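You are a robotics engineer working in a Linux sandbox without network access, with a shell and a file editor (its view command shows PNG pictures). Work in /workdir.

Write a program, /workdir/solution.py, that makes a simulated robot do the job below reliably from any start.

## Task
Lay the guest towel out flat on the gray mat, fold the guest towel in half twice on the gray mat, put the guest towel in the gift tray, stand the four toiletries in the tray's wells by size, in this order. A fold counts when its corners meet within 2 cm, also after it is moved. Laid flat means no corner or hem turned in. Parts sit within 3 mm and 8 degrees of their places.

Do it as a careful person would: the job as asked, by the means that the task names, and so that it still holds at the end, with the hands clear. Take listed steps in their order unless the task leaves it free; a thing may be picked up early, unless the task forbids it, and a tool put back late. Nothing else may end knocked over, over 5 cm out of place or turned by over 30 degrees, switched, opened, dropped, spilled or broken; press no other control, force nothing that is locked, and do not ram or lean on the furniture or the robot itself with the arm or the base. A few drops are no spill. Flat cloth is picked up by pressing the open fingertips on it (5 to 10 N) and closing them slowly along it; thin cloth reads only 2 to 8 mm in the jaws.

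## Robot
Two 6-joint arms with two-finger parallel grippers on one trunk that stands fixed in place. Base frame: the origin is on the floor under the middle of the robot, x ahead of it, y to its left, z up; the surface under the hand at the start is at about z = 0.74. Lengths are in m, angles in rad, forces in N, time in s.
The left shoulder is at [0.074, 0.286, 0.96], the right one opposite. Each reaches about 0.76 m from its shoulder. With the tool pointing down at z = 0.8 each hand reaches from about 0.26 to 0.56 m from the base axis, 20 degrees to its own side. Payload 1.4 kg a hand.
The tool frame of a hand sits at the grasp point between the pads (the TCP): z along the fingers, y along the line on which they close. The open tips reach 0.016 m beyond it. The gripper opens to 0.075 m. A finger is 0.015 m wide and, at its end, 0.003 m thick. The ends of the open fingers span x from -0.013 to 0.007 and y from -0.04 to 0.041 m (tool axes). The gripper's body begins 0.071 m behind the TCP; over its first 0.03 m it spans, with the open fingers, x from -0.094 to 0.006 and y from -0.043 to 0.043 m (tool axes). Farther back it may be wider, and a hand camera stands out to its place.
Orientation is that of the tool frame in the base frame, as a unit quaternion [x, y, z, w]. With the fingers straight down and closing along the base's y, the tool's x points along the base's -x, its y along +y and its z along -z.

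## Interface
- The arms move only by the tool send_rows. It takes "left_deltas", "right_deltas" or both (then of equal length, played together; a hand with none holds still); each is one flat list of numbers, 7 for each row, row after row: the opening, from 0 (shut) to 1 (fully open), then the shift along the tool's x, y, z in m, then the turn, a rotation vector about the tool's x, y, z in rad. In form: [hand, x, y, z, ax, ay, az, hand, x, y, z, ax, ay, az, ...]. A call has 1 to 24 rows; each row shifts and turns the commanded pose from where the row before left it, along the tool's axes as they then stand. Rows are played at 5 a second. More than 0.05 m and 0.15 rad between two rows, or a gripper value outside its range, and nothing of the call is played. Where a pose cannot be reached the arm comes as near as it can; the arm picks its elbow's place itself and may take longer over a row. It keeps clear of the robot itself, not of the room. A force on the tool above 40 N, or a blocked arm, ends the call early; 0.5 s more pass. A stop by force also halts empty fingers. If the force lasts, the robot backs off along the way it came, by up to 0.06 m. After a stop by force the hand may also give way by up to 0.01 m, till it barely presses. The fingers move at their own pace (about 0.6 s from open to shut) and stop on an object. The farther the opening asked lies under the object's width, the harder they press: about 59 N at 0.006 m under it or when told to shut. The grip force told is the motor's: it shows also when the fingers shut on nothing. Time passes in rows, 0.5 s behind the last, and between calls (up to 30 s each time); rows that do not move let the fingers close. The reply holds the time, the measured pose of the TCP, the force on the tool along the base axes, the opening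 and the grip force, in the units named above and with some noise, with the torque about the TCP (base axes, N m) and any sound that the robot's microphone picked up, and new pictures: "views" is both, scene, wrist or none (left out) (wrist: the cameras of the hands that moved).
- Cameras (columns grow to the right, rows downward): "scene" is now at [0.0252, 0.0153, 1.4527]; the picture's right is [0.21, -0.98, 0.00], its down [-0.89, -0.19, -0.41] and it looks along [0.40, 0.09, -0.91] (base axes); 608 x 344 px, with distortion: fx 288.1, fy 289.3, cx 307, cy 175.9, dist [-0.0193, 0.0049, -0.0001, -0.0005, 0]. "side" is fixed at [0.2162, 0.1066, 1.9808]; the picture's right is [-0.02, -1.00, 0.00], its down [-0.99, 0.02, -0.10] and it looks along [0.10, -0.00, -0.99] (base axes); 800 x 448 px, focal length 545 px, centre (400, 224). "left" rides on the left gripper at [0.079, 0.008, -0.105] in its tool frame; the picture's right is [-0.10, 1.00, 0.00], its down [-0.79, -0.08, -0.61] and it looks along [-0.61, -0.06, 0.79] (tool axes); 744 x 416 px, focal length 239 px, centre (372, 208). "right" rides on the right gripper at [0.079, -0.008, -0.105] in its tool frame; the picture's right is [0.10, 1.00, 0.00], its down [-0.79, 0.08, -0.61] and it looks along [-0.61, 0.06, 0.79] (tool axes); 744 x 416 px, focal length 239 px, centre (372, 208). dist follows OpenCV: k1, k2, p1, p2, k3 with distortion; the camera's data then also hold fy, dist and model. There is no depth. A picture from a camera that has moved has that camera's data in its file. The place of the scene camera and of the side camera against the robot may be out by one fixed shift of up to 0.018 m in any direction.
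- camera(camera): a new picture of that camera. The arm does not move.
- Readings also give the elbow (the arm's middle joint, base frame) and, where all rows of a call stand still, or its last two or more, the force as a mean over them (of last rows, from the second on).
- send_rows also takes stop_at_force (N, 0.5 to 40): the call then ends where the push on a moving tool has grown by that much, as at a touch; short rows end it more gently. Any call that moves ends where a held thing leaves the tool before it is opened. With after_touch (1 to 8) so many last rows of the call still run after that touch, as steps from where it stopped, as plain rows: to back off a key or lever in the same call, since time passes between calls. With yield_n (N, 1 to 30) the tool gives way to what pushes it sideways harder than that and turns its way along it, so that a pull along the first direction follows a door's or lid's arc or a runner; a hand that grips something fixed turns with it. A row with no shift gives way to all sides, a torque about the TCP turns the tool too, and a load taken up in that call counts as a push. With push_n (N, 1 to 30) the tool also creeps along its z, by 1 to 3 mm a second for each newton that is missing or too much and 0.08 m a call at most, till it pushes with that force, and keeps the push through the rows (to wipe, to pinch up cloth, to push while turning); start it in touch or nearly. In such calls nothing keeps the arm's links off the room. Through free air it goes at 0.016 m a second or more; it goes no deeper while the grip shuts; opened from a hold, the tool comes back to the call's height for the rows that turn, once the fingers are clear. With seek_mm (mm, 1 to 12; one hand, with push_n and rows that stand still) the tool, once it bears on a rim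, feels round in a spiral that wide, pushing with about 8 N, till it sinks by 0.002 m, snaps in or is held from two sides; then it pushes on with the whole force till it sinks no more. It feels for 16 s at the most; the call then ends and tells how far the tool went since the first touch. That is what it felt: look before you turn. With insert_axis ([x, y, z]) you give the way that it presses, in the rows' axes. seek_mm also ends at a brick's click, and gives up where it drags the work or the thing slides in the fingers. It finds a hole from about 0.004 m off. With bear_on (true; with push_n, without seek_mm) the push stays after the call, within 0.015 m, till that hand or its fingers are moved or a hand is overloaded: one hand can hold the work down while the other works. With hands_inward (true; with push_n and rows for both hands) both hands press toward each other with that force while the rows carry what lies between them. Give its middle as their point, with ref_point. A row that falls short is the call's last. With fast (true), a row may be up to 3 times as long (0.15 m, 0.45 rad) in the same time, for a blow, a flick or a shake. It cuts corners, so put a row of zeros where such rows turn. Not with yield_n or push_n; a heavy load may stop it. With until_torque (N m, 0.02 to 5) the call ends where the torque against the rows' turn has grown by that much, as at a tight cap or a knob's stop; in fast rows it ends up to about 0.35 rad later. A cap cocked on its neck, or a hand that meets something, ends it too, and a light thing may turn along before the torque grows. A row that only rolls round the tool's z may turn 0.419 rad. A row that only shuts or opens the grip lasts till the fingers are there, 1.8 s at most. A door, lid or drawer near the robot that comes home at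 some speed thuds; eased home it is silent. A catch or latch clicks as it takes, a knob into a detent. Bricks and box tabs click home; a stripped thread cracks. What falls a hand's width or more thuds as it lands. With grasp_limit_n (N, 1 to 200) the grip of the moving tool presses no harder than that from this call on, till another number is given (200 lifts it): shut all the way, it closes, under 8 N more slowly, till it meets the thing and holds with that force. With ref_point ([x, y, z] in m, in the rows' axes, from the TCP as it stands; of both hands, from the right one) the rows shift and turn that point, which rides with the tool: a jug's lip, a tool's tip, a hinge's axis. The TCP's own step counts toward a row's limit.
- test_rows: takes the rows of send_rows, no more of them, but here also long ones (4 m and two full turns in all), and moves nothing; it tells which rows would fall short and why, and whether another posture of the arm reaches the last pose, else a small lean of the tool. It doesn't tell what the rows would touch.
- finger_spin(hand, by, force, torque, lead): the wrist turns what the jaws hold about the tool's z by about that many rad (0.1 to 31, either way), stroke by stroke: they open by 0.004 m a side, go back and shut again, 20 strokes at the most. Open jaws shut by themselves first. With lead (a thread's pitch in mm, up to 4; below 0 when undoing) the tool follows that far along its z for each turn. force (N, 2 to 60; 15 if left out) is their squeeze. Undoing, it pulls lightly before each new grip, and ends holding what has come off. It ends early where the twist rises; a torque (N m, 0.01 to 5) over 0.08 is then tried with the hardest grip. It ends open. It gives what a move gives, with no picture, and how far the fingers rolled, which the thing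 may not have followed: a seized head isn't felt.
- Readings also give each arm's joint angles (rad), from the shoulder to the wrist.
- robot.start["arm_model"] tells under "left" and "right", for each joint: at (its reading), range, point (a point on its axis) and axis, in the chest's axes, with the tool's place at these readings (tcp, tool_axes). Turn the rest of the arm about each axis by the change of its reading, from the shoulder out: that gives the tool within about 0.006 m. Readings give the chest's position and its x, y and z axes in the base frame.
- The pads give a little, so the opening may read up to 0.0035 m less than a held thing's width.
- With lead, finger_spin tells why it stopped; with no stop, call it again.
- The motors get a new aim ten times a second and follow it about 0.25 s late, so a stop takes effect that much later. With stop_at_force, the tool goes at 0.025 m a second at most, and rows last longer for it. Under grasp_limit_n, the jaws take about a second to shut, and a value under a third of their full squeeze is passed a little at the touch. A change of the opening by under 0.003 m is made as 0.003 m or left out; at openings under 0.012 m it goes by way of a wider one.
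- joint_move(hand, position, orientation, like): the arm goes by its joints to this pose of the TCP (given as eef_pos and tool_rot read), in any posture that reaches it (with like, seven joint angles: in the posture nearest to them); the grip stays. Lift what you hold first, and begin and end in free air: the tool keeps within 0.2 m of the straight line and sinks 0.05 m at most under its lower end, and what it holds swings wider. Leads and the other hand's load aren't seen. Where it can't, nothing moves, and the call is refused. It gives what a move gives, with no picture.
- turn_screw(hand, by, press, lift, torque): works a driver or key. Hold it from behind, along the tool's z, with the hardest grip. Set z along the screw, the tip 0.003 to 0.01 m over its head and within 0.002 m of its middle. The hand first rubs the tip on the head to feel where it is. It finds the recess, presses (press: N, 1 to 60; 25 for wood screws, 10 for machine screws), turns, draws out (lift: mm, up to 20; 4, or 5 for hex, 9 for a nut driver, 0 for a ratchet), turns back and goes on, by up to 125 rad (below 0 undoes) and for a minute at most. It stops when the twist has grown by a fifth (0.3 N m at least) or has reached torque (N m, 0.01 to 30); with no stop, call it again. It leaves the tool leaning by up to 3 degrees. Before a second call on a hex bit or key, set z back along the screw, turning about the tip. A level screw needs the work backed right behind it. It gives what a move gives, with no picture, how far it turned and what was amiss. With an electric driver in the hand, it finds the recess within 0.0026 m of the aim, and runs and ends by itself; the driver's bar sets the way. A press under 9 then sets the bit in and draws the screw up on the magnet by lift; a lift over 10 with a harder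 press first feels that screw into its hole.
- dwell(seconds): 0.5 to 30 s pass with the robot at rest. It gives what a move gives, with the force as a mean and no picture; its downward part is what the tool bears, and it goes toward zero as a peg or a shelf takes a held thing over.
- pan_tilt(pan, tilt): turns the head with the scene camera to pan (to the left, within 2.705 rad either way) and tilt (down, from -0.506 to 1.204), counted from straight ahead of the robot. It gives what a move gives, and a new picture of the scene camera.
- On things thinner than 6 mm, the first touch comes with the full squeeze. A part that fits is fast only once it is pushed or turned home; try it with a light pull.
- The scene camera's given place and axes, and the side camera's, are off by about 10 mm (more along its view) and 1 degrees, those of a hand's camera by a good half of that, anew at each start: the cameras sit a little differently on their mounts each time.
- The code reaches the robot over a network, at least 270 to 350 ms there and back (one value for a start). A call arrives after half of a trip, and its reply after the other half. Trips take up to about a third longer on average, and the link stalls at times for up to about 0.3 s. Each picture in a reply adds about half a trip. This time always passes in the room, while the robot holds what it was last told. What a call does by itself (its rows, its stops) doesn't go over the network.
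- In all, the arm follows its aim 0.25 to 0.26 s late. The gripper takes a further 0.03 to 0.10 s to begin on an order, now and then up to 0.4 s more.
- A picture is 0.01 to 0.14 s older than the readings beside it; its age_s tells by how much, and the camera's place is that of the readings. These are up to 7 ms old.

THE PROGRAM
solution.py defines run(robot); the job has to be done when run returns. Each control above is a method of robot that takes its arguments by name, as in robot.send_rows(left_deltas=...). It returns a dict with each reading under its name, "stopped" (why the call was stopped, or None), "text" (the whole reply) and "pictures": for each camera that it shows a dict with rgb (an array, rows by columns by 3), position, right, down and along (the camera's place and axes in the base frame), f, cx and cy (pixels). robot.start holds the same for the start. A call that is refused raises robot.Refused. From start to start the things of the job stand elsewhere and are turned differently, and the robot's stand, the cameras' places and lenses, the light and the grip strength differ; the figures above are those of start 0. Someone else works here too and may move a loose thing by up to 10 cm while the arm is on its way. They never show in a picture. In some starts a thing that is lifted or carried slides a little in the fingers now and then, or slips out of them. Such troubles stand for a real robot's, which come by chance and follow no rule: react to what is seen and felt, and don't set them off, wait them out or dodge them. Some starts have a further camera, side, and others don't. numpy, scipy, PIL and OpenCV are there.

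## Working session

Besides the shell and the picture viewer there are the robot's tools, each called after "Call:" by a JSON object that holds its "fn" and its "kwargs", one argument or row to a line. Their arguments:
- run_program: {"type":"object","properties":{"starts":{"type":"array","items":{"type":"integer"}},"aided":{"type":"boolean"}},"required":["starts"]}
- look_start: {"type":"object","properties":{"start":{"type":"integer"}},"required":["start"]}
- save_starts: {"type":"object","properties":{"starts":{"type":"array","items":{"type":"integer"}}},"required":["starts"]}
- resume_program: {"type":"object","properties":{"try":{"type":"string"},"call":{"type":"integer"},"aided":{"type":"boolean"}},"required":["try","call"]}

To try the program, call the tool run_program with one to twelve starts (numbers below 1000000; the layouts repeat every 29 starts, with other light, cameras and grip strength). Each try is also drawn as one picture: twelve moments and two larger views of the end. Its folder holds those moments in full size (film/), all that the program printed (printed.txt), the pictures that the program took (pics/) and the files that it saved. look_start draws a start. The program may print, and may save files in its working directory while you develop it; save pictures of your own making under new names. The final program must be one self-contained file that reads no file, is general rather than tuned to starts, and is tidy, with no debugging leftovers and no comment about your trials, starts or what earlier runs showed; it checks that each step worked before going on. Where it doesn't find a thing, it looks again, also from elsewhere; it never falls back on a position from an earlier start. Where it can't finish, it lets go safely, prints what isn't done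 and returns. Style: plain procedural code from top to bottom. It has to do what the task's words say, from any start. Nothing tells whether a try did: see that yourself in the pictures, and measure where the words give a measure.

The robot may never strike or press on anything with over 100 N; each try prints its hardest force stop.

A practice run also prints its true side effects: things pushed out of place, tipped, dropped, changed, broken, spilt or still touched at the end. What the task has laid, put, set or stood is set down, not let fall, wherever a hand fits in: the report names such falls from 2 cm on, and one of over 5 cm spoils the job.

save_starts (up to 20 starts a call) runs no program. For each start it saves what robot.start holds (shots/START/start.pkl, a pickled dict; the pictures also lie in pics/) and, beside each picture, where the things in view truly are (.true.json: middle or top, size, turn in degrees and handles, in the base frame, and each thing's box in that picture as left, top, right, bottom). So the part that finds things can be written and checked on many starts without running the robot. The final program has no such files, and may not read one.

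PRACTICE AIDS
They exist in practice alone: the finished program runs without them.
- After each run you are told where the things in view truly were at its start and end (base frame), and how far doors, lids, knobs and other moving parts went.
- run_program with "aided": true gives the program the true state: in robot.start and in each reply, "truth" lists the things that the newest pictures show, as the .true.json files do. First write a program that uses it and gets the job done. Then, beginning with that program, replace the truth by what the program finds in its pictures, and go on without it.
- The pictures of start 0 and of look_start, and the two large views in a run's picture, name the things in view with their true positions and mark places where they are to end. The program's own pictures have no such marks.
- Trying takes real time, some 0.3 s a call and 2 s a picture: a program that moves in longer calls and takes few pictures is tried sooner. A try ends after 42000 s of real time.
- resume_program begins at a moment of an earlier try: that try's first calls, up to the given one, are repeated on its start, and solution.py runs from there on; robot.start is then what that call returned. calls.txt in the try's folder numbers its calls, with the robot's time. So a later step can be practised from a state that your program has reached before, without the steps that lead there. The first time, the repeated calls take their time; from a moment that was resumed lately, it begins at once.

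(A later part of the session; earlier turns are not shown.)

```bash
cd /workdir; cat src/c_see.py src/d_survey.py
```

```text
# ---------------------------------------------------------------- cameras

LIGHT, WARM, TRAY = range(3)
FINGER = np.array([[0.007, 0, 0.016], [-0.007, 0, 0.016], [0.007, 0.003, 0.016], [-0.007, 0.003, 0.016],
                   [0.003, 0.009, -0.007], [0.014, 0, -0.066], [0.01, 0.024, -0.066],
                   [-0.06, 0, -0.058], [-0.05, 0.024, -0.066]])
NEAR_TIP = np.array([0.007, 0.0, 0.015])


def picture(name, reply=None):
    """A picture with its camera's data, as the robot tells them."""
    reply = reply or state["reply"]
    shown = reply["pictures"][name]
    view = dict(name=name, rgb=shown["rgb"], dist=shown.get("dist"),
                f=np.array([shown["f"], shown.get("fy", shown["f"])]), c=np.array([shown["cx"], shown["cy"]]) - 0.5)
    p, R = np.array(shown["position"], float), np.column_stack([shown["right"], shown["down"], shown["along"]])
    if name in HANDS:
        tool_p, tool_R = view["reading"] = reading(name, reply)
        view.update(lines=joint_lines(name, tool_p, tool_R), jaw=reply[name + "_grip_width"])
        p, R = tool_R.T @ (p - tool_p), tool_R.T @ R
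    view["told"] = p, R
    return placed(view)


def placed(view, error=None):
    """The picture with its camera put where it really is."""
    name, (p, R) = view["name"], view["told"]
    if name not in HANDS:
        error = state["head"] if error is None else error
        return {**view, "p": p + error[3:], "R": turn(error[:3]) @ R}
    error = state["error"][name] if error is None else error
    tool_p, tool_R = true_pose(name, *view["reading"], error, view["lines"])
    askew = turn(error[10:])
    p = NEAR_TIP + askew @ (p + state["mount"][name] - NEAR_TIP)
    return {**view, "p": tool_p + tool_R @ p, "R": tool_R @ askew @ R, "tool": (tool_p, tool_R)}


def nudged(view, change):
    """The picture with its camera, and its hand, turned about the camera and shifted."""
    askew = turn(change[:3])
    moved = {**view, "p": view["p"] + change[3:], "R": askew @ view["R"]}
    if "tool" in view:
        moved["tool"] = moved["p"] + askew @ (view["tool"][0] - view["p"]), askew @ view["tool"][1]
    return moved


def look(name):
    """A new picture, with its colours worked out."""
    state["reply"] = {**state["reply"], **state["robot"].camera(camera=name)}
    return seen(name)


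def seen(name, reply=None):
    return with_colours(picture(name, reply))


def distort(view, xy):
    if view["dist"] is None:
        return xy
    k1, k2, p1, p2, k3 = view["dist"]
    x, y = xy[..., 0], xy[..., 1]
    r = np.minimum(x * x + y * y, 4.0)
    gain = 1 + r * (k1 + r * (k2 + r * k3))
    return np.stack([x * gain + 2 * p1 * x * y + p2 * (r + 2 * x * x),
                     y * gain + 2 * p2 * x * y + p1 * (r + 2 * y * y)], -1)


def project(view, points):
    local = (np.asarray(points) - view["p"]) @ view["R"]
    return distort(view, local[..., :2] / np.maximum(local[..., 2:], 1e-3)) * view["f"] + view["c"]


def rays(view, pixels):
    shown = (np.asarray(pixels, float) - view["c"]) / view["f"]
    xy = shown
    for _ in range(4):
        xy = xy + shown - distort(view, xy)
    return np.concatenate([xy, np.ones_like(xy[..., :1])], -1) @ view["R"].T


def on_level(view, pixels, z):
    d = rays(view, pixels)
    return view["p"] + d * (z - view["p"][2]) / np.minimum(d[..., 2:], -1e-3)


def sample(image, pixels, outside=0.0):
    """The image's values at these pixels (any leading shape)."""
    return ndimage.map_coordinates(image, [pixels[..., 1], pixels[..., 0]], output=np.float32, order=1, cval=outside)


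def covered(view, points):
    """The pixels that the hull of these points covers."""
    mask = np.zeros(view["rgb"].shape[:2], np.uint8)
    pixels = np.round(np.clip(project(view, points), -5000, 5000)).astype(np.int32)
    cv2.fillConvexPoly(mask, cv2.convexHull(pixels.reshape(-1, 2)), 1)
    return mask > 0


def grown(mask, pixels):
    disc = cv2.getStructuringElement(cv2.MORPH_ELLIPSE, (2 * abs(pixels) + 1,) * 2)
    return (cv2.dilate if pixels > 0 else cv2.erode)(mask.astype(np.uint8), disc) > 0


def finger_points(jaw, side):
    return (FINGER + [0, jaw / 2, 0]) * [1, side, 1]


def ramp(value, low, high):
    return np.clip((value - low) / (high - low), 0, 1)


def with_colours(view):
    """Add lightness, red and yellow tint (zero on the mat), and what the camera's own hand hides."""
    level = np.log(cv2.GaussianBlur(view["rgb"].astype(np.float32), (0, 0), 0.7) + 6)
    light, red, yellow = level.mean(2), level[..., 0] - level[..., 1], level[..., 1] - level[..., 2]
    gray = (np.hypot(red, yellow) < 0.17) & (light >= np.median(light))
    guess = (np.median(red[gray]), np.median(yellow[gray])) if gray.any() else (0.0, 0.0)
    cast = state["cast"].get(view["name"], guess)
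    red, yellow = red - cast[0], yellow - cast[1]
    hidden = np.zeros(light.shape, bool)
    if view["name"] in HANDS:
        p, R = view["tool"]
        body = np.array([[0.006, y, z] for y in (-0.05, 0.05) for z in (-0.058, -0.11)])
        for part in (finger_points(view["jaw"], 1), finger_points(view["jaw"], -1), body):
            hidden |= covered(view, p + part @ R.T)
        hidden = grown(hidden, 4)
    brown = ramp(red, 0.06, 0.16) * ramp(1.1 * red - yellow, -0.02, 0.06) * ramp(yellow, -0.02, 0.04)
    maps = [light, 1.5 * np.clip(yellow, 0, 0.6), cv2.GaussianBlur(brown, (0, 0), 0.7)]
    return {**view, "light": light, "red": red, "yellow": yellow, "cast": cast, "hidden": hidden, "maps": maps}


def fingertip_pixels(rgb):
    value = cv2.GaussianBlur(rgb.astype(np.float32), (0, 0), 0.7).max(2)
    tips = []
    for x0, x1 in ((255, 365), (380, 490)):
        part = value[130:260, x0:x1]
        dark, light = np.percentile(part, [8, 80])
        labels, _ = ndimage.label(part < dark + min(0.45 * (light - dark), 35))
        foot = labels[-1][labels[-1] > 0]
        if not len(foot):
            return None
        ys, xs = np.nonzero(labels == np.bincount(foot).argmax())
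        if ys.min() < 4:
            return None
        x = xs[ys <= ys.min() + 2].mean()
        line = ys.min() + np.linspace(-4, 4, 81)
        column = ndimage.map_coordinates(part, [line, np.full(81, x)], order=1)
        tips.append((x + x0, line[np.argmax(column < (column[0] + column[-1]) / 2)] + 130))
    return np.array(tips)


def mount_error(view):
    """How far a hand camera sits off its told place, as the open fingertips show it, or None."""
    pixels = fingertip_pixels(view["rgb"])
    if pixels is None:
        return None
    p, R = view["told"]
    d = rays({**view, "R": R}, pixels)
    span = np.array([0.0, view["jaw"] + 0.0032, 0.0])
    depth = np.linalg.lstsq(np.column_stack([-d[0], d[1]]), span, rcond=None)[0]
    error = NEAR_TIP - p - depth @ d / 2
    return error if length(depth[1] * d[1] - depth[0] * d[0] - span) < 0.002 and length(error) < 0.035 else None


# ---------------------------------------------------------------- fitting outlines

def edge(points, tangents, falling, channel, shown=True):
    """Points of an outline; the picture's channel falls across it toward `falling`."""
    rows = np.zeros((len(points), 11))
    rows[:, :3], rows[:, 3:6], rows[:, 6:9], rows[:, 9], rows[:, 10] = points, tangents, falling, channel, shown
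    return rows


def straight_edge(a, b, falling, channel, shown=True, count=24):
    return edge(a + np.outer(np.linspace(0.03, 0.97, count), b - a), unit(b - a), falling, channel, shown)


def find_edges(view, rows, window):
    """Look across an outline for the picture's edges: pixels, normals, offsets, trust and whether in view."""
    pixels = project(view, rows[:, :3])
    normals = unit(left_of(project(view, rows[:, :3] + 1e-3 * rows[:, 3:6]) - pixels))
    normals *= np.sign(((project(view, rows[:, :3] + 1e-3 * rows[:, 6:9]) - pixels) * normals).sum(1))[:, None]
    along = np.arange(-window - 3, window + 3.1, 0.5)
    track = pixels[:, None] + normals[:, None] * along[:, None]
    blocked = sample(view["hidden"], track, 1.0) > 0
    profile = np.zeros(blocked.shape, np.float32)
    for channel in np.unique(rows[:, 9]).astype(int):
        profile[rows[:, 9] == channel] = sample(view["maps"][channel], track[rows[:, 9] == channel])
    blur = 1.5 + window / 8
    fall = -2.5 * blur * ndimage.gaussian_filter1d(profile, blur, axis=1, order=1)
    fall[ndimage.maximum_filter1d(blocked, int(5 * blur), axis=1)] = 0
    score = np.minimum(fall, 0.5 + 0.1 * fall) * np.exp(-0.7 * (along / window) ** 2)
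    score[(fall < np.roll(fall, 1, 1)) | (fall < np.roll(fall, -1, 1))] = -1
    best = np.argmax(score[:, 4:-4], 1) + 4
    before, peak, after = (fall[np.arange(len(rows)), best + k] for k in (-1, 0, 1))
    offsets = along[best] + np.clip(0.25 * (before - after) / np.minimum(before - 2 * peak + after, -1e-6), -1, 1)
    in_view = rows[:, 10] * ~blocked[:, len(along) // 2] * ((rows[:, :3] - view["p"]) @ view["R"][:, 2] > 0.03)
    return pixels, normals, offsets, ramp(peak, 0.08, 0.3) * in_view, in_view


def fit_outlines(sights, x, spread, windows, centre=None):
    """Fit parameters to pictures. A sight is (outline, indices it depends on); outline(x) gives (view, edge rows).

    Returns the parameters, and for each sight how many points are in view and how many lie on an edge."""
    x = np.array(x, float)
    centre = x.copy() if centre is None else centre
    for window in windows:
        slopes, offsets, trust, counts = [], [], [], []
        for outline, used in sights:
            view, rows = outline(x)
            pixels, normals, offset, weight, in_view = find_edges(view, rows, window)
            slope = np.zeros((len(rows), len(x)))
            for k in used:
                near_view, near_rows = outline(x + 1e-5 * (np.arange(len(x)) == k))
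                slope[:, k] = ((project(near_view, near_rows[:, :3]) - pixels) * normals).sum(1) / 1e-5
            slopes.append(slope * (weight > 0)[:, None])
            offsets.append(offset)
            trust.append(weight)
            counts.append((in_view.sum(), (weight * (np.abs(offset) < 1.5)).sum()))
        J, offset, weight = np.vstack(slopes), np.concatenate(offsets), np.concatenate(trust)
        prior = np.diag((max(window / 2, 1.5) / np.asarray(spread)) ** 2)
        change = np.zeros(len(x))
        for scale in (1.0, 0.6, 0.4, 0.3):
            w = weight / (1 + ((offset - J @ change) / (scale * window)) ** 2) ** 2
            change = np.linalg.solve(J.T @ (J * w[:, None]) + prior, J.T @ (w * offset) - prior @ (x - centre))
        x += change
    return x, np.array(counts)


# ---------------------------------------------------------------- the table

MAT, MAT_TOP = np.array([0.2, 0.45]), 0.7413
PARK = {"left": (np.array([0.09, 0.55, 0.98]), tool_axes(1.4)), "right": (np.array([0.26, -0.48, 0.98]), tool_axes(-0.4))}
TOUR = {"left": [(0.40, 0.30, 0.98, 0.0, 0.45), (0.33, 0.10, 0.94, -1.6, 0.0), (0.25, 0.50, 0.92, -0.6, 0.0),
                 (0.38, 0.46, 0.94, 1.8, 0.25)],
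        "right": [(0.36, -0.33, 0.98, 0.0, 0.45), (0.33, -0.28, 0.94, 1.4, 0.0), (0.26, 0.04, 0.93, 0.2, 0.2),
                  (0.38, 0.10, 0.94, 2.2, 0.55)]}
ARM_SPREAD = np.array([0.012, 0.012, 0.012, 0.06, 0.05, 0.06, 0.03, 0.004, 0.007, 0.005, 0.01, 0.01, 0.01])
PLAY = np.array([0.005] * 3 + [0.001] * 3)
HEAD_SPREAD = np.array([0.015] * 3 + [0.015] * 3)


def plan_grid(cell, low=(0.0, -0.6), high=(0.9, 1.0)):
    return np.stack(np.meshgrid(np.arange(low[0], high[0], cell), np.arange(low[1], high[1], cell), indexing="ij"), -1)


def in_frame(points, pose):
    """Points in the frame of something that lies at pose (x, y, heading)."""
    d = np.asarray(points)[..., :2] - pose[:2]
    return np.stack([d @ ray(pose[2]), d @ left_of(ray(pose[2]))], -1)


def from_frame(points, pose):
    points = np.asarray(points, float)
    return pose[:2] + points[..., :1] * ray(pose[2]) + points[..., 1:2] * left_of(ray(pose[2]))


def box_distance(local, half):
    d = np.abs(local) - half
    return length(np.maximum(d, 0)) + np.minimum(d.max(-1), 0)


def best_match(layers, grid, pattern, size, angles):
    """The pose at which a pattern (weights for each layer, by place in its own frame) fits best, and its score."""
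    cell = grid[1, 0, 0] - grid[0, 0, 0]
    span = np.arange(-int(size / cell), int(size / cell) + 1) * cell
    local = np.stack(np.meshgrid(span, span, indexing="ij"), -1)
    best = -np.inf, None
    for angle in angles:
        weights = pattern(in_frame(local, np.array([0.0, 0.0, angle])))
        score = sum(cv2.filter2D(layer, -1, w.astype(np.float32), borderType=cv2.BORDER_CONSTANT)
                    for layer, w in zip(layers, weights))
        if score.max() > best[0]:
            best = score.max(), np.append(grid[np.unravel_index(score.argmax(), score.shape)], angle)
    return best[1], best[0]


def share(mask):
    return mask / max(mask.sum(), 1)


def find_mat(view):
    grid = plan_grid(0.008)
    wood = sample(ramp(view["yellow"], 0.15, 0.3), project(view, at(grid, TABLE)))

    def pattern(local):
        d = box_distance(local, MAT)
        return [share((d > 0) & (d < 0.024)) - 0.5 * share((d < 0) & (d > -0.024)) - 2 * share(d < 0)]
    pose, score = best_match([wood], grid, pattern, 0.55, np.radians(np.arange(-20, 21, 2)))
    return pose if score > 0.25 else None


def rectangle_edges(pose, half, z, channel, inward, count=24):
    corners = at(from_frame(half * np.array([[1, 1], [-1, 1], [-1, -1], [1, -1]]), pose), z)
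    return np.vstack([straight_edge(a, b, at(left_of(unit(b - a)), 0.0) * inward, channel, count=count)
                      for a, b in zip(corners, np.roll(corners, -1, 0))])


def calibrate(views, mat):
    """Fit the mat's place and the errors of both arms and of all cameras to the mat's edges."""
    slots = {"scene": np.arange(3, 9), "left": np.arange(9, 22), "right": np.arange(22, 35)}
    home = {h: reading(h, state["robot"].start) for h in HANDS}
    home_lines = {h: joint_lines(h, *home[h]) for h in HANDS}

    def error_of(name, x):
        error = x[slots[name]]
        if name in HANDS:
            error[7:10] += home[name][0] + error[7:10] - true_pose(name, *home[name], error, home_lines[name])[0]
        return error

    def sights(with_tray):
        found = []
        for k, view in enumerate(views):
            own = 38 + 6 * k + np.arange(6)
            used = np.concatenate([np.arange(3), slots[view["name"]], own, [35, 36, 37]])
            bright = np.percentile(view["light"][view["yellow"] >= np.percentile(view["yellow"], 85)], 75)
            shaded = view["hidden"] | (view["light"] < bright - 0.6) | (view["maps"][TRAY] > 0.7)

            def posed(x, view=view, own=own):
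                return nudged(placed(view, error_of(view["name"], x)), x[own] * (view["name"] in HANDS))
            found.append((lambda x, posed=posed, shaded=shaded: (
                {**posed(x), "hidden": shaded}, rectangle_edges(x[:3], MAT, MAT_TOP, WARM, 1, 50)), used))
            if with_tray:
                found.append((lambda x, posed=posed, eye=posed(x)["p"]: (posed(x), tray_edges(x[35:38], eye)[::2]), used))
        return found
    spread = np.concatenate([[0.03] * 3, HEAD_SPREAD, ARM_SPREAD, ARM_SPREAD, [0.03] * 3, *[PLAY] * len(views)])
    x = np.append(mat, np.zeros(len(spread) - 3))
    centre = x.copy()
    x, counts = fit_outlines(sights(False), x, spread, (40, 28, 18, 11, 7, 4))
    state["mat"] = x[:3]
    tray = find_tray(placed(views[0], error_of("scene", x)))
    if tray is not None:
        x[35:38] = centre[35:38] = tray
        x = fit_outlines(sights(True), x, spread, (5, 4, 3), centre)[0]
    names = np.array([view["name"] for view in views])
    if any(counts[names == name, 1].sum() < 0.3 * counts[names == name, 0].sum() for name in slots):
        return False
    state.update(mat=x[:3], head=error_of("scene", x), error={h: error_of(h, x) for h in HANDS})
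    state["aim"] = {h: true_pose(h, *state["sent"][h]) for h in HANDS}
    state["tray"] = None if tray is None else x[35:38]
    for name in slots:
        tints = []
        for view in (placed(view) for view in views if view["name"] == name):
            pixels = project(view, at(from_frame(plan_grid(0.02, -MAT + 0.03, MAT - 0.03), x[:3]), TABLE))
            free = (sample(view["hidden"], pixels, 1.0) == 0) & (sample(view["light"], pixels) > 4.3)
            tint = np.column_stack([sample(view["red"], pixels[free]), sample(view["yellow"], pixels[free])])
            tints.append(tint[length(tint) < 0.15] + view["cast"])
        if len(np.vstack(tints)) > 20:
            state["cast"][name] = tuple(np.median(np.vstack(tints), 0))
    return True


def survey():
    """Show the mat to all cameras, and learn from its edges how arms and cameras really stand."""
    state["robot"].pan_tilt(pan=0.3, tilt=1.1)
    replies = []
    for stops in zip(*TOUR.values()):
        paths = {h: [step(stop[:3], tool_axes(stop[3], stop[4], bearing(h, stop)), JAW), step()]
                 for h, stop in zip(TOUR, stops)}
        if not move(paths, speed=0.1, views="wrist"):
            return False
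        replies.append(state["reply"])
    move({h: [step(*PARK[h])] for h in HANDS}, speed=0.1)
    scene = look("scene")
    views = [scene]
    for hand in HANDS:
        lightest = np.max([reply["pictures"][hand]["rgb"] for reply in replies], 0)
        error = mount_error({**picture(hand, replies[0]), "rgb": lightest})
        if error is None:
            return False
        state["mount"][hand] = error
        views += [seen(hand, reply) for reply in replies]
    mat = find_mat(scene)
    return mat is not None and calibrate(views, mat)
```

```bash
cd /workdir; cat src/e_tray.py src/f_hand.py src/g_towel.py
```

```text
# ---------------------------------------------------------------- the tray

TRAY_HALF = np.array([0.127, 0.12])
BOARD_HALF = np.array([0.165, 0.135])
WALL, BOARD_TOP, FLOOR, STRIP_TOP, RIM = 0.005, 0.75, 0.7565, 0.769, 0.774
STRIP, WELL_LINE, COMPARTMENT = 0.0507, 0.0862, np.array([-0.036, 0.0])
WELLS = {"pot": (0.0818, 0.026), "vial": (0.0199, 0.0153), "tube": (-0.0381, 0.0193), "balm": (-0.092, 0.0113)}


def tray_edges(pose, seen_from):
    """The tray's outline; its frame's x runs from the towel's compartment to the wells."""
    local = in_frame(seen_from, pose)
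    count = 24 if seen_from[2] > 1.2 else 48
    rows = []
    for n in np.array([[1.0, 0, 0], [-1, 0, 0], [0, 1, 0], [0, -1, 0]]):
        t = at(left_of(n), 0.0)
        out, half = np.abs(n[:2]) @ TRAY_HALF, np.abs(t[:2]) @ TRAY_HALF
        beyond = local @ n[:2] - out
        a, b = n * out - t * half, n * out + t * half
        z = BOARD_TOP + 0.001 if beyond > 0 else RIM
        rows.append(straight_edge(at(a, z), at(b, z), n, TRAY, beyond < 0.03 or count > 24, count))
        rows.append(straight_edge(at(a, RIM), at(b, RIM), n, LIGHT, beyond > 0.012, count))
        a, b = n * (out - WALL) - t * (half - WALL), n * (out - WALL) + t * (half - WALL)
        a[0], b[0] = min(a[0], STRIP), min(b[0], STRIP)
        shown, top = local @ n[:2] < a @ n - 0.03, STRIP_TOP if n[0] > 0 else RIM
        rows.append(straight_edge(at(a, top), at(b, top), -n, LIGHT, shown))
        rows.append(straight_edge(at(a, FLOOR), at(b, FLOOR), n, LIGHT, shown))
    for along, radius in WELLS.values():
        centre = np.array([WELL_LINE, along])
        n = at(ray(heading(centre - local) + np.linspace(-1.1, 1.1, 14)), 0.0)
        slant = length(centre - local) / (seen_from[2] - RIM)
        rows.append(edge(at(centre, STRIP_TOP) + n * radius, at(left_of(n), 0.0), -n, LIGHT, slant > 0.2))
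        rows.append(edge(at(centre, FLOOR) + n * radius, at(left_of(n), 0.0), n, LIGHT, 0.2 < slant < 80 * radius)[3:-3])
    rows = np.vstack(rows)
    rows[:, :9] = (rows[:, :9].reshape(-1, 3) @ turn(UP * pose[2]).T).reshape(-1, 9)
    rows[:, :2] += pose[:2]
    return rows


def tray_solids(pose):
    """The tray as boxes that the hands keep clear of."""
    (u, v), wall = TRAY_HALF, WALL / 2
    boxes = [((0, 0), (u, v), FLOOR), (((u + STRIP) / 2, 0), ((u - STRIP) / 2, v), STRIP_TOP)]
    for sign in (1, -1):
        boxes += [((sign * (u - wall), 0), (wall, v), RIM), ((0, sign * (v - wall)), (u, wall), RIM)]
    return {f"tray {k}": (np.append(from_frame(middle, pose), pose[2]), np.array(half), 0.0, top)
            for k, (middle, half, top) in enumerate(boxes)}


def fit_tray(view, pose, windows=(4, 3, 2), spread=(0.02, 0.02, 0.1)):
    pose, counts = fit_outlines([(lambda x: (view, tray_edges(x, view["p"])), range(3))], pose, spread, windows)
    return pose, counts[0]


def find_tray(view):
    grid = plan_grid(0.006, (0.1, -0.5), (0.85, 0.8))
    brown = sample(view["maps"][TRAY], project(view, at(grid, RIM - 0.005)))
    brown *= box_distance(in_frame(grid, state["mat"]), MAT) < 0.12

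    def pattern(local):
        d = box_distance(local, TRAY_HALF)
        return [0.5 * share(d < 0) + 0.5 * share((d < 0) & (d > -0.02)) - share((d > 0) & (d < 0.02))]
    rough, score = best_match([brown], grid, pattern, 0.2, np.radians(np.arange(0, 90, 3)))
    if score < 0.4:
        return None
    fits = [fit_tray(view, rough + [0, 0, k * np.pi / 2], (6, 4, 3, 2)) for k in range(4)]
    pose, counts = max(fits, key=lambda fit: fit[1][1] / max(fit[1][0], 1))
    return pose if counts[1] > 0.3 * counts[0] else None


def find_board(view, tray):
    """The dark board that tray and toiletries stand on; the robot's plate may hide its near side."""
    grid = plan_grid(0.005, (0.0, -0.5), (0.85, 0.8))
    light = sample(view["light"], project(view, at(grid, BOARD_TOP)))
    off_mat = box_distance(in_frame(grid, state["mat"]), MAT)
    dark = ramp(np.percentile(light[off_mat < 0], 75) - light, 0.3, 0.55) - 0.5
    dark *= (box_distance(in_frame(grid, tray), TRAY_HALF) > 0.012) & (off_mat < 0.02) & (grid[..., 0] > 0.2)

    def pattern(local):
        d = box_distance(local, BOARD_HALF)
        return [share((d < 0) & (d > -0.03)) + share(d < 0) - share((d > 0) & (d < 0.015))]
    pose, score = best_match([dark.astype(np.float32)], grid, pattern, 0.24, state["mat"][2] + np.radians(np.arange(-15, 16, 3)))
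    clear = {**view, "hidden": view["maps"][TRAY] > 0.5}
    sight = (lambda x: (clear, rectangle_edges(x, BOARD_HALF, BOARD_TOP, LIGHT, 1, 40)), range(3))
    return fit_outlines([sight], pose, (0.02, 0.02, 0.05), (6, 4, 3))[0] if score > 0.1 else None


# ---------------------------------------------------------------- room for the hands

PLATE_EDGE, PLATE_TOP, PLATE_HALF = 0.16, 0.875, 0.45
SAFE, ROLL = 0.875, 1.95
EASES = np.stack(np.meshgrid([0, 0.12, -0.12, 0.25, -0.25, 0.45, -0.45, 0.7, -0.7], np.arange(-18, 19) * 0.08,
                             np.arange(-18, 19) * 0.08), -1).reshape(-1, 3)


def grip_axes(angles):
    """Tool axes from yaw, cant (the fingers lean along their closing line) and tilt (they lean toward the yaw)."""
    return Rotation.from_euler("ZXY", np.asarray(angles, float) * [1, 1, -1] + [0, 0, np.pi]).as_matrix()


def grip_angles(R):
    yaw, cant, rest = Rotation.from_matrix(R).as_euler("ZXY")
    return np.array([yaw, cant, wrap(np.pi - rest)])


def box_points(low, high, count):
    grid = np.stack(np.meshgrid(*[np.linspace(a, b, n) for a, b, n in zip(low, high, count)], indexing="ij"), -1)
    return grid[((grid == low) | (grid == high)).any(-1)]


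def hand_points(hand, jaw):
    """Points on the fingers, the gripper's body, the camera and the wrist, in the tool frame."""
    along = np.linspace(0.15, 1, 6)[:, None, None]
    base = box_points([-0.06, 0, -0.06], [0.013, 0.024, -0.06], (4, 2, 1))
    tip = np.column_stack([np.interp(base[:, 0], [-0.06, 0.013], [-0.007, 0.007]), base[:, 1] / 8, np.full(len(base), TIP)])
    finger = (tip + along * (base - tip)).reshape(-1, 3) + [0, jaw / 2, 0]
    camera = box_points([-0.012] * 3, [0.012] * 3, (2, 2, 2)) @ turn([0, 0.66, 0])
    camera = np.vstack([camera, np.outer([0.3, 0.6], [-0.09, 0, 0.02])]) + [0.088, 0.009 * SIDE[hand], -0.116]
    ring = at(ray(np.arange(8) * np.pi / 4) * 0.04, 0.0) + WRIST * [1, 1, 0]
    return np.vstack([finger, finger * [1, -1, 1], box_points([-0.1, -0.058, -0.105], [0.012, 0.058, -0.062], (5, 5, 2)),
                      camera, ring - UP * 0.13, ring - UP * 0.17, ring - UP * 0.21])


def clearance(points, without=()):
    """How far points are from the table, the robot's plate and all that stands on the table."""
    x, z = points[..., 0], points[..., 2]
    gap = np.minimum(z - MAT_TOP, np.maximum(x - PLATE_EDGE, np.maximum(z - PLATE_TOP, np.abs(points[..., 1]) - PLATE_HALF)))
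    for name, (pose, half, rounding, top) in state["solids"].items():
        low = z < top + 0.02
        if name not in without and low.any():
            beside = box_distance(in_frame(points[low], pose), half) - rounding
            gap[low] = np.minimum(gap[low], np.maximum(beside, z[low] - top))
    return gap


def shortfall(hand, tips, axes, jaw=0.0, without=()):
    """By how much fingertip poses miss the arm's reach or the room that the hand needs; zero where they don't."""
    places = tips - axes[..., 2] * TIP
    lack = np.maximum(1 - reach_margin(hand, places, axes) / 0.09, 0)
    tried = np.argsort(lack, kind="stable")[:np.clip((lack == 0).sum(), 12, 300)]
    points = hand_points(hand, jaw)
    room = clearance(places[tried, None] + points @ axes[tried].transpose(0, 2, 1), without)
    lack += 20
    lack[tried] += np.maximum(np.minimum(0.007, (TIP - points[:, 2]) * 0.1) - room, 0).max(-1) / 0.005 - 20
    return np.where(lack < 1e-9, 0.0, lack)


def cheapest(options, cost, lack_of):
    """The cheapest option that lacks nothing, and its cost; failing that, the nearest one, at a cost above 10."""
    best = None, np.inf
    for part in filter(len, np.split(np.argsort(cost), [1, 40, 300, 1200, 4000])):
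        lack = lack_of(options[part])
        price = np.where(lack > 0, 10 + lack + 0.1 * cost[part], cost[part])
        if price.min() < best[1]:
            best = options[part[price.argmin()]], price.min()
        if best[1] < 10:
            break
    return best


def eased(hand, tip, wish, jaw=0.0, without=()):
    """The angles nearest to the wished ones that reach and room allow at a fingertip place, and their cost."""
    yaw = bearing(hand, tip) + np.clip(wrap(wish[0] - bearing(hand, tip)), -ROLL, ROLL)
    options = np.array([yaw, wish[1], wish[2]]) + EASES
    cost = length(EASES * [1.2, 0.45, 1]) + 5 * (np.abs(options[:, 1]) > 1.45)
    return cheapest(options, cost, lambda angles: shortfall(hand, tip, grip_axes(angles), jaw, without))


def tip_step(tip, R, jaw=None, rows=1):
    return step(np.asarray(tip) - R[:, 2] * TIP, R, jaw, rows)


def air_step(hand, tip, wish, jaw=None, rows=1):
    angles = eased(hand, tip, wish, state["jaw"][hand] if jaw is None else jaw)[0]
    return tip_step(tip, grip_axes(angles), jaw, rows)


def aimed_tip(hand):
    p, R = state["aim"][hand]
    return p + R[:, 2] * TIP


def unwound(hand, tip, angles):
    """The angles with the yaw as the wrist has to turn to it."""
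    return np.array([bearing(hand, tip) + wrap(angles[0] - bearing(hand, tip)), angles[1], angles[2]])


def aimed_angles(hand):
    return unwound(hand, aimed_tip(hand), grip_angles(state["aim"][hand][1]))


def sweep(hand, start, end, count):
    """Evenly spaced places from one to another that keep round the arm's own base."""
    run = np.linspace(0, 1, count + 1)
    turned, out = (a + (b - a) * run for a, b in zip(*[(bearing(hand, p), length(p[:2] - arm_base(hand))) for p in (start, end)]))
    return at(arm_base(hand) + ray(turned) * out[:, None], start[2] + (end[2] - start[2]) * run)


def way(hand, tip, wish, jaw=None):
    """A path over everything on the table to a fingertip place."""
    start, first, last = aimed_tip(hand), aimed_angles(hand), unwound(hand, tip, wish)
    near = length(tip[:2] - start[:2]) < 0.04 and abs(last[0] - first[0]) < 0.3
    places = sweep(hand, *(at(p, max(p[2], 0 if near else SAFE)) for p in (start, tip)), 4)
    path = [air_step(hand, place, first + (last - first) * k / 4, jaw if k == 4 else None) for k, place in enumerate(places)]
    return path + [air_step(hand, tip, wish, jaw)]


def travel(goals, jaw=None, views=None):
    """Take hands to their goals (fingertip place and wished angles) by way of a safe height."""
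    rest = [step(rows=3 if views else 1)]
    there = move({h: way(h, np.asarray(tip, float), wish, jaw) + rest for h, (tip, wish) in goals.items()}, 0.09, views)
    for hand in goals:
        (p, R), (sent_p, sent_R) = reading(hand), state["sent"][hand]
        if length(p - sent_p) > 0.014 or length(turn_vector(R @ sent_R.T)) > 0.05:
            state["sent"][hand], state["aim"][hand] = (p, R), measured(hand)
    return there


def park(hands):
    away = [h for h in hands if length(state["aim"][h][0] - PARK[h][0]) > 0.03]
    return not away or travel({h: (PARK[h][0] - UP * TIP, grip_angles(PARK[h][1])) for h in away}, JAW)


def peek_pose(hand, eye, target):
    """The fingertip place and angles with which a hand's camera shows a target from a place, and their cost."""
    angles = np.stack(np.meshgrid(bearing(hand, eye) + np.linspace(-1.9, 1.9, 27), np.linspace(-0.6, 0.6, 5),
                                  np.linspace(-0.6, 0.7, 14)), -1).reshape(-1, 3)
    axes = grip_axes(angles)
    sight = (target - eye) @ axes
    tips = eye - axes @ [0.079, 0.008 * SIDE[hand], -0.105 - TIP]
    cost = 5 * np.abs(np.arctan2(-sight[:, 0], sight[:, 2]) - 0.25) + (sight[:, 1] / length(sight)) ** 2 * 2
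    cost += np.abs(angles - aimed_angles(hand) * [1, 0, 0]) @ [0.1, 0.5, 0.2]
    best, price = cheapest(np.arange(len(cost)), cost, lambda k: shortfall(hand, tips[k], axes[k], JAW))
    return (tips[best], angles[best]), price

# ---------------------------------------------------------------- seeing the towel

LONG, SHORT, CLOTH_TOP = 0.376, 0.258, 0.745


def cloth(view):
    glare = (view["rgb"][..., 2] > 245) * (view["yellow"] < -0.04)
    return ramp(np.maximum(-view["yellow"], 2.6 * view["red"] * glare), 0.12, 0.22) * (view["red"] > -0.05) * ~view["hidden"]


def outline(view, centre, size, cell, z=CLOTH_TOP):
    """The rim of the largest patch of cloth around a place, anticlockwise, and which of its points are really seen."""
    grid = plan_grid(cell, centre - size, centre + size)
    pixels = project(view, at(grid, z))
    mask = grown(grown(sample(cloth(view), pixels) > 0.5, 1), -1)
    rims = cv2.findContours(mask.astype(np.uint8), cv2.RETR_EXTERNAL, cv2.CHAIN_APPROX_NONE)[0]
    rim = max(rims, key=cv2.contourArea)[:, 0, ::-1] if rims else []
    if len(rim) * cell < 0.08:
        return None, None
    blind = sample(view["hidden"], pixels, 1.0) > 0
    blind[[0, -1]] = blind[:, [0, -1]] = True
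    points, shown = grid[rim[:, 0], rim[:, 1]], ~grown(blind, 3)[rim[:, 0], rim[:, 1]]
    run = np.append(0, np.cumsum(length(np.roll(points, -1, 0) - points)))
    even = np.searchsorted(run, np.arange(0, run[-1], 0.002)) % len(points)
    points, shown = points[even], shown[even]
    return (points, shown) if area(points) > 0 else (points[::-1], shown[::-1])


def area(rim):
    return 0.5 * (left_of(rim) * np.roll(rim, -1, 0)).sum()


def tips(rim, shown):
    """The rim's pointed places: where, their angle, and which way the rim runs on from them and back."""
    span = min(16, len(rim) // 5)
    ahead, behind = unit(np.roll(rim, -span, 0) - rim), unit(np.roll(rim, span, 0) - rim)
    angle = np.arctan2((left_of(ahead) * behind).sum(1), (ahead * behind).sum(1)) % (2 * np.pi)
    sharpest = (angle == ndimage.minimum_filter1d(angle, span, mode="wrap")) & (angle < 2.3) & shown
    found = []
    for k in np.nonzero(sharpest)[0]:
        around = np.roll(rim, span + 2 - k, 0)[:2 * span + 5]
        on, back = unit(around[-3:].mean(0) - around[span + 5:span + 8].mean(0)), unit(around[:3].mean(0) - around[span - 3:span].mean(0))
        nose = around[span - 3:span + 8]
        found.append(dict(at=nose[np.argmin(nose @ (on + back))], angle=angle[k], index=k, on=on, back=back))
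    return found


def towel_outline(z=CLOTH_TOP):
    return outline(look("scene"), state["mat"][:2], 0.6, 0.002, z)


def drift(view, rim, spot, size, z=CLOTH_TOP):
    """How far a hand camera sees the cloth around a spot shifted from this rim; None where they don't match."""
    near, shown = outline(view, spot, size + 0.03, 0.0015, z)
    near = [] if near is None else near[shown & (length(near - spot) < size)]
    if len(near) < 15:
        return None
    tree, shift = cKDTree(np.vstack([rim, (rim + np.roll(rim, 1, 0)) / 2])), np.zeros(2)
    for cell, blur in ((0.003, 0.005), (0.0005, 0.003)):
        shifts = shift + plan_grid(cell, [-6 * cell] * 2, [6.5 * cell] * 2).reshape(-1, 2)
        match = np.exp(-0.5 * (tree.query(near - shifts[:, None])[0] / blur) ** 2).mean(1)
        shift = shifts[np.argmax(match - (length(shifts) / 0.05) ** 2)]
    return shift if match.max() > 0.35 else None


def bow(rim, a, b):
    """How far the rim strays from the straight line between two of its points."""
    first, last = (np.argmin(length(rim - p)) for p in (a, b))
    between = np.roll(rim, -first, 0)[:(last - first) % len(rim) + 1]
    return np.abs((between - a) @ left_of(unit(b - a))).max()


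def corners_of(rim):
    """Where the sides of a four-sided rim meet: near left, near right, far right, far left."""
    angle = wrap(np.radians(cv2.minAreaRect(rim.astype(np.float32))[2]), np.pi / 2)
    corners = []
    for k in np.argmax(rim @ ray(angle + np.pi * np.array([0.75, 1.25, 1.75, 0.25])).T, 0):
        around = np.roll(rim, -k, 0)
        sides = [cv2.fitLine(part.astype(np.float32), cv2.DIST_L2, 0, 1e-4, 1e-4)[:, 0] for part in (around[7:35], around[-34:-6])]
        normals = np.array([left_of(side[:2]) for side in sides])
        square = abs(np.linalg.det(normals)) > 0.7
        corners.append(np.linalg.solve(normals, [n @ side[2:] for n, side in zip(normals, sides)]) if square else rim[k])
    return np.array(corners, float)


def unevenness(rim, shown, size):
    """How far the rim is from a rectangle of this size (ahead, sideways); 1 is the limit."""
    corners = corners_of(rim)
    after = np.roll(corners, -1, 0)
    sides = length(after - corners) - np.tile(size[::-1] - 0.007, 2)
    diagonals = length(corners[:2] - corners[2:]) - length(size - 0.007)
    cut = cKDTree(rim).query(corners)[0]
    bows = [bow(rim, a, b) for a, b in zip(corners, after)]
    return np.array([np.abs(sides).max() / 0.015, np.abs(diagonals).max() / 0.018, cut.max() / 0.0088, max(bows) / 0.016, 2.0 * (~shown).any()])


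def corner_near(view, guess, ahead, outward, z):
    """Where a hand camera sees the corner that points ahead and outward, near a guess; None if it doesn't."""
    rim, shown = outline(view, guess, 0.09, 0.0015, z)
    if rim is None or not shown.any():
        return None
    a, b = ((rim[shown] - guess) @ np.column_stack([ahead, outward])).T
    tip = np.argmax(a + 0.6 * b)
    hem = a[(np.abs(b - b[tip] + 0.025) < 0.017) & (np.abs(a - a[tip]) < 0.012)]
    side = b[(np.abs(a - a[tip] + 0.017) < 0.01) & (np.abs(b - b[tip]) < 0.01)]
    return guess + ahead * np.median(hem) + outward * np.median(side) if min(len(hem), len(side)) > 3 else None


def packet_pose(rim, expected):
    """The middle and heading of a four-sided rim, the heading nearest to an expected one, and half its length and width."""
    angle = expected + wrap(np.radians(cv2.minAreaRect(rim.astype(np.float32))[2]) - expected, np.pi / 2)
    low, high = np.percentile(in_frame(rim, np.array([0.0, 0.0, angle])), [2, 98], axis=0)
    return np.append(from_frame((low + high) / 2, np.array([0.0, 0.0, angle])), angle), (high - low) / 2
```

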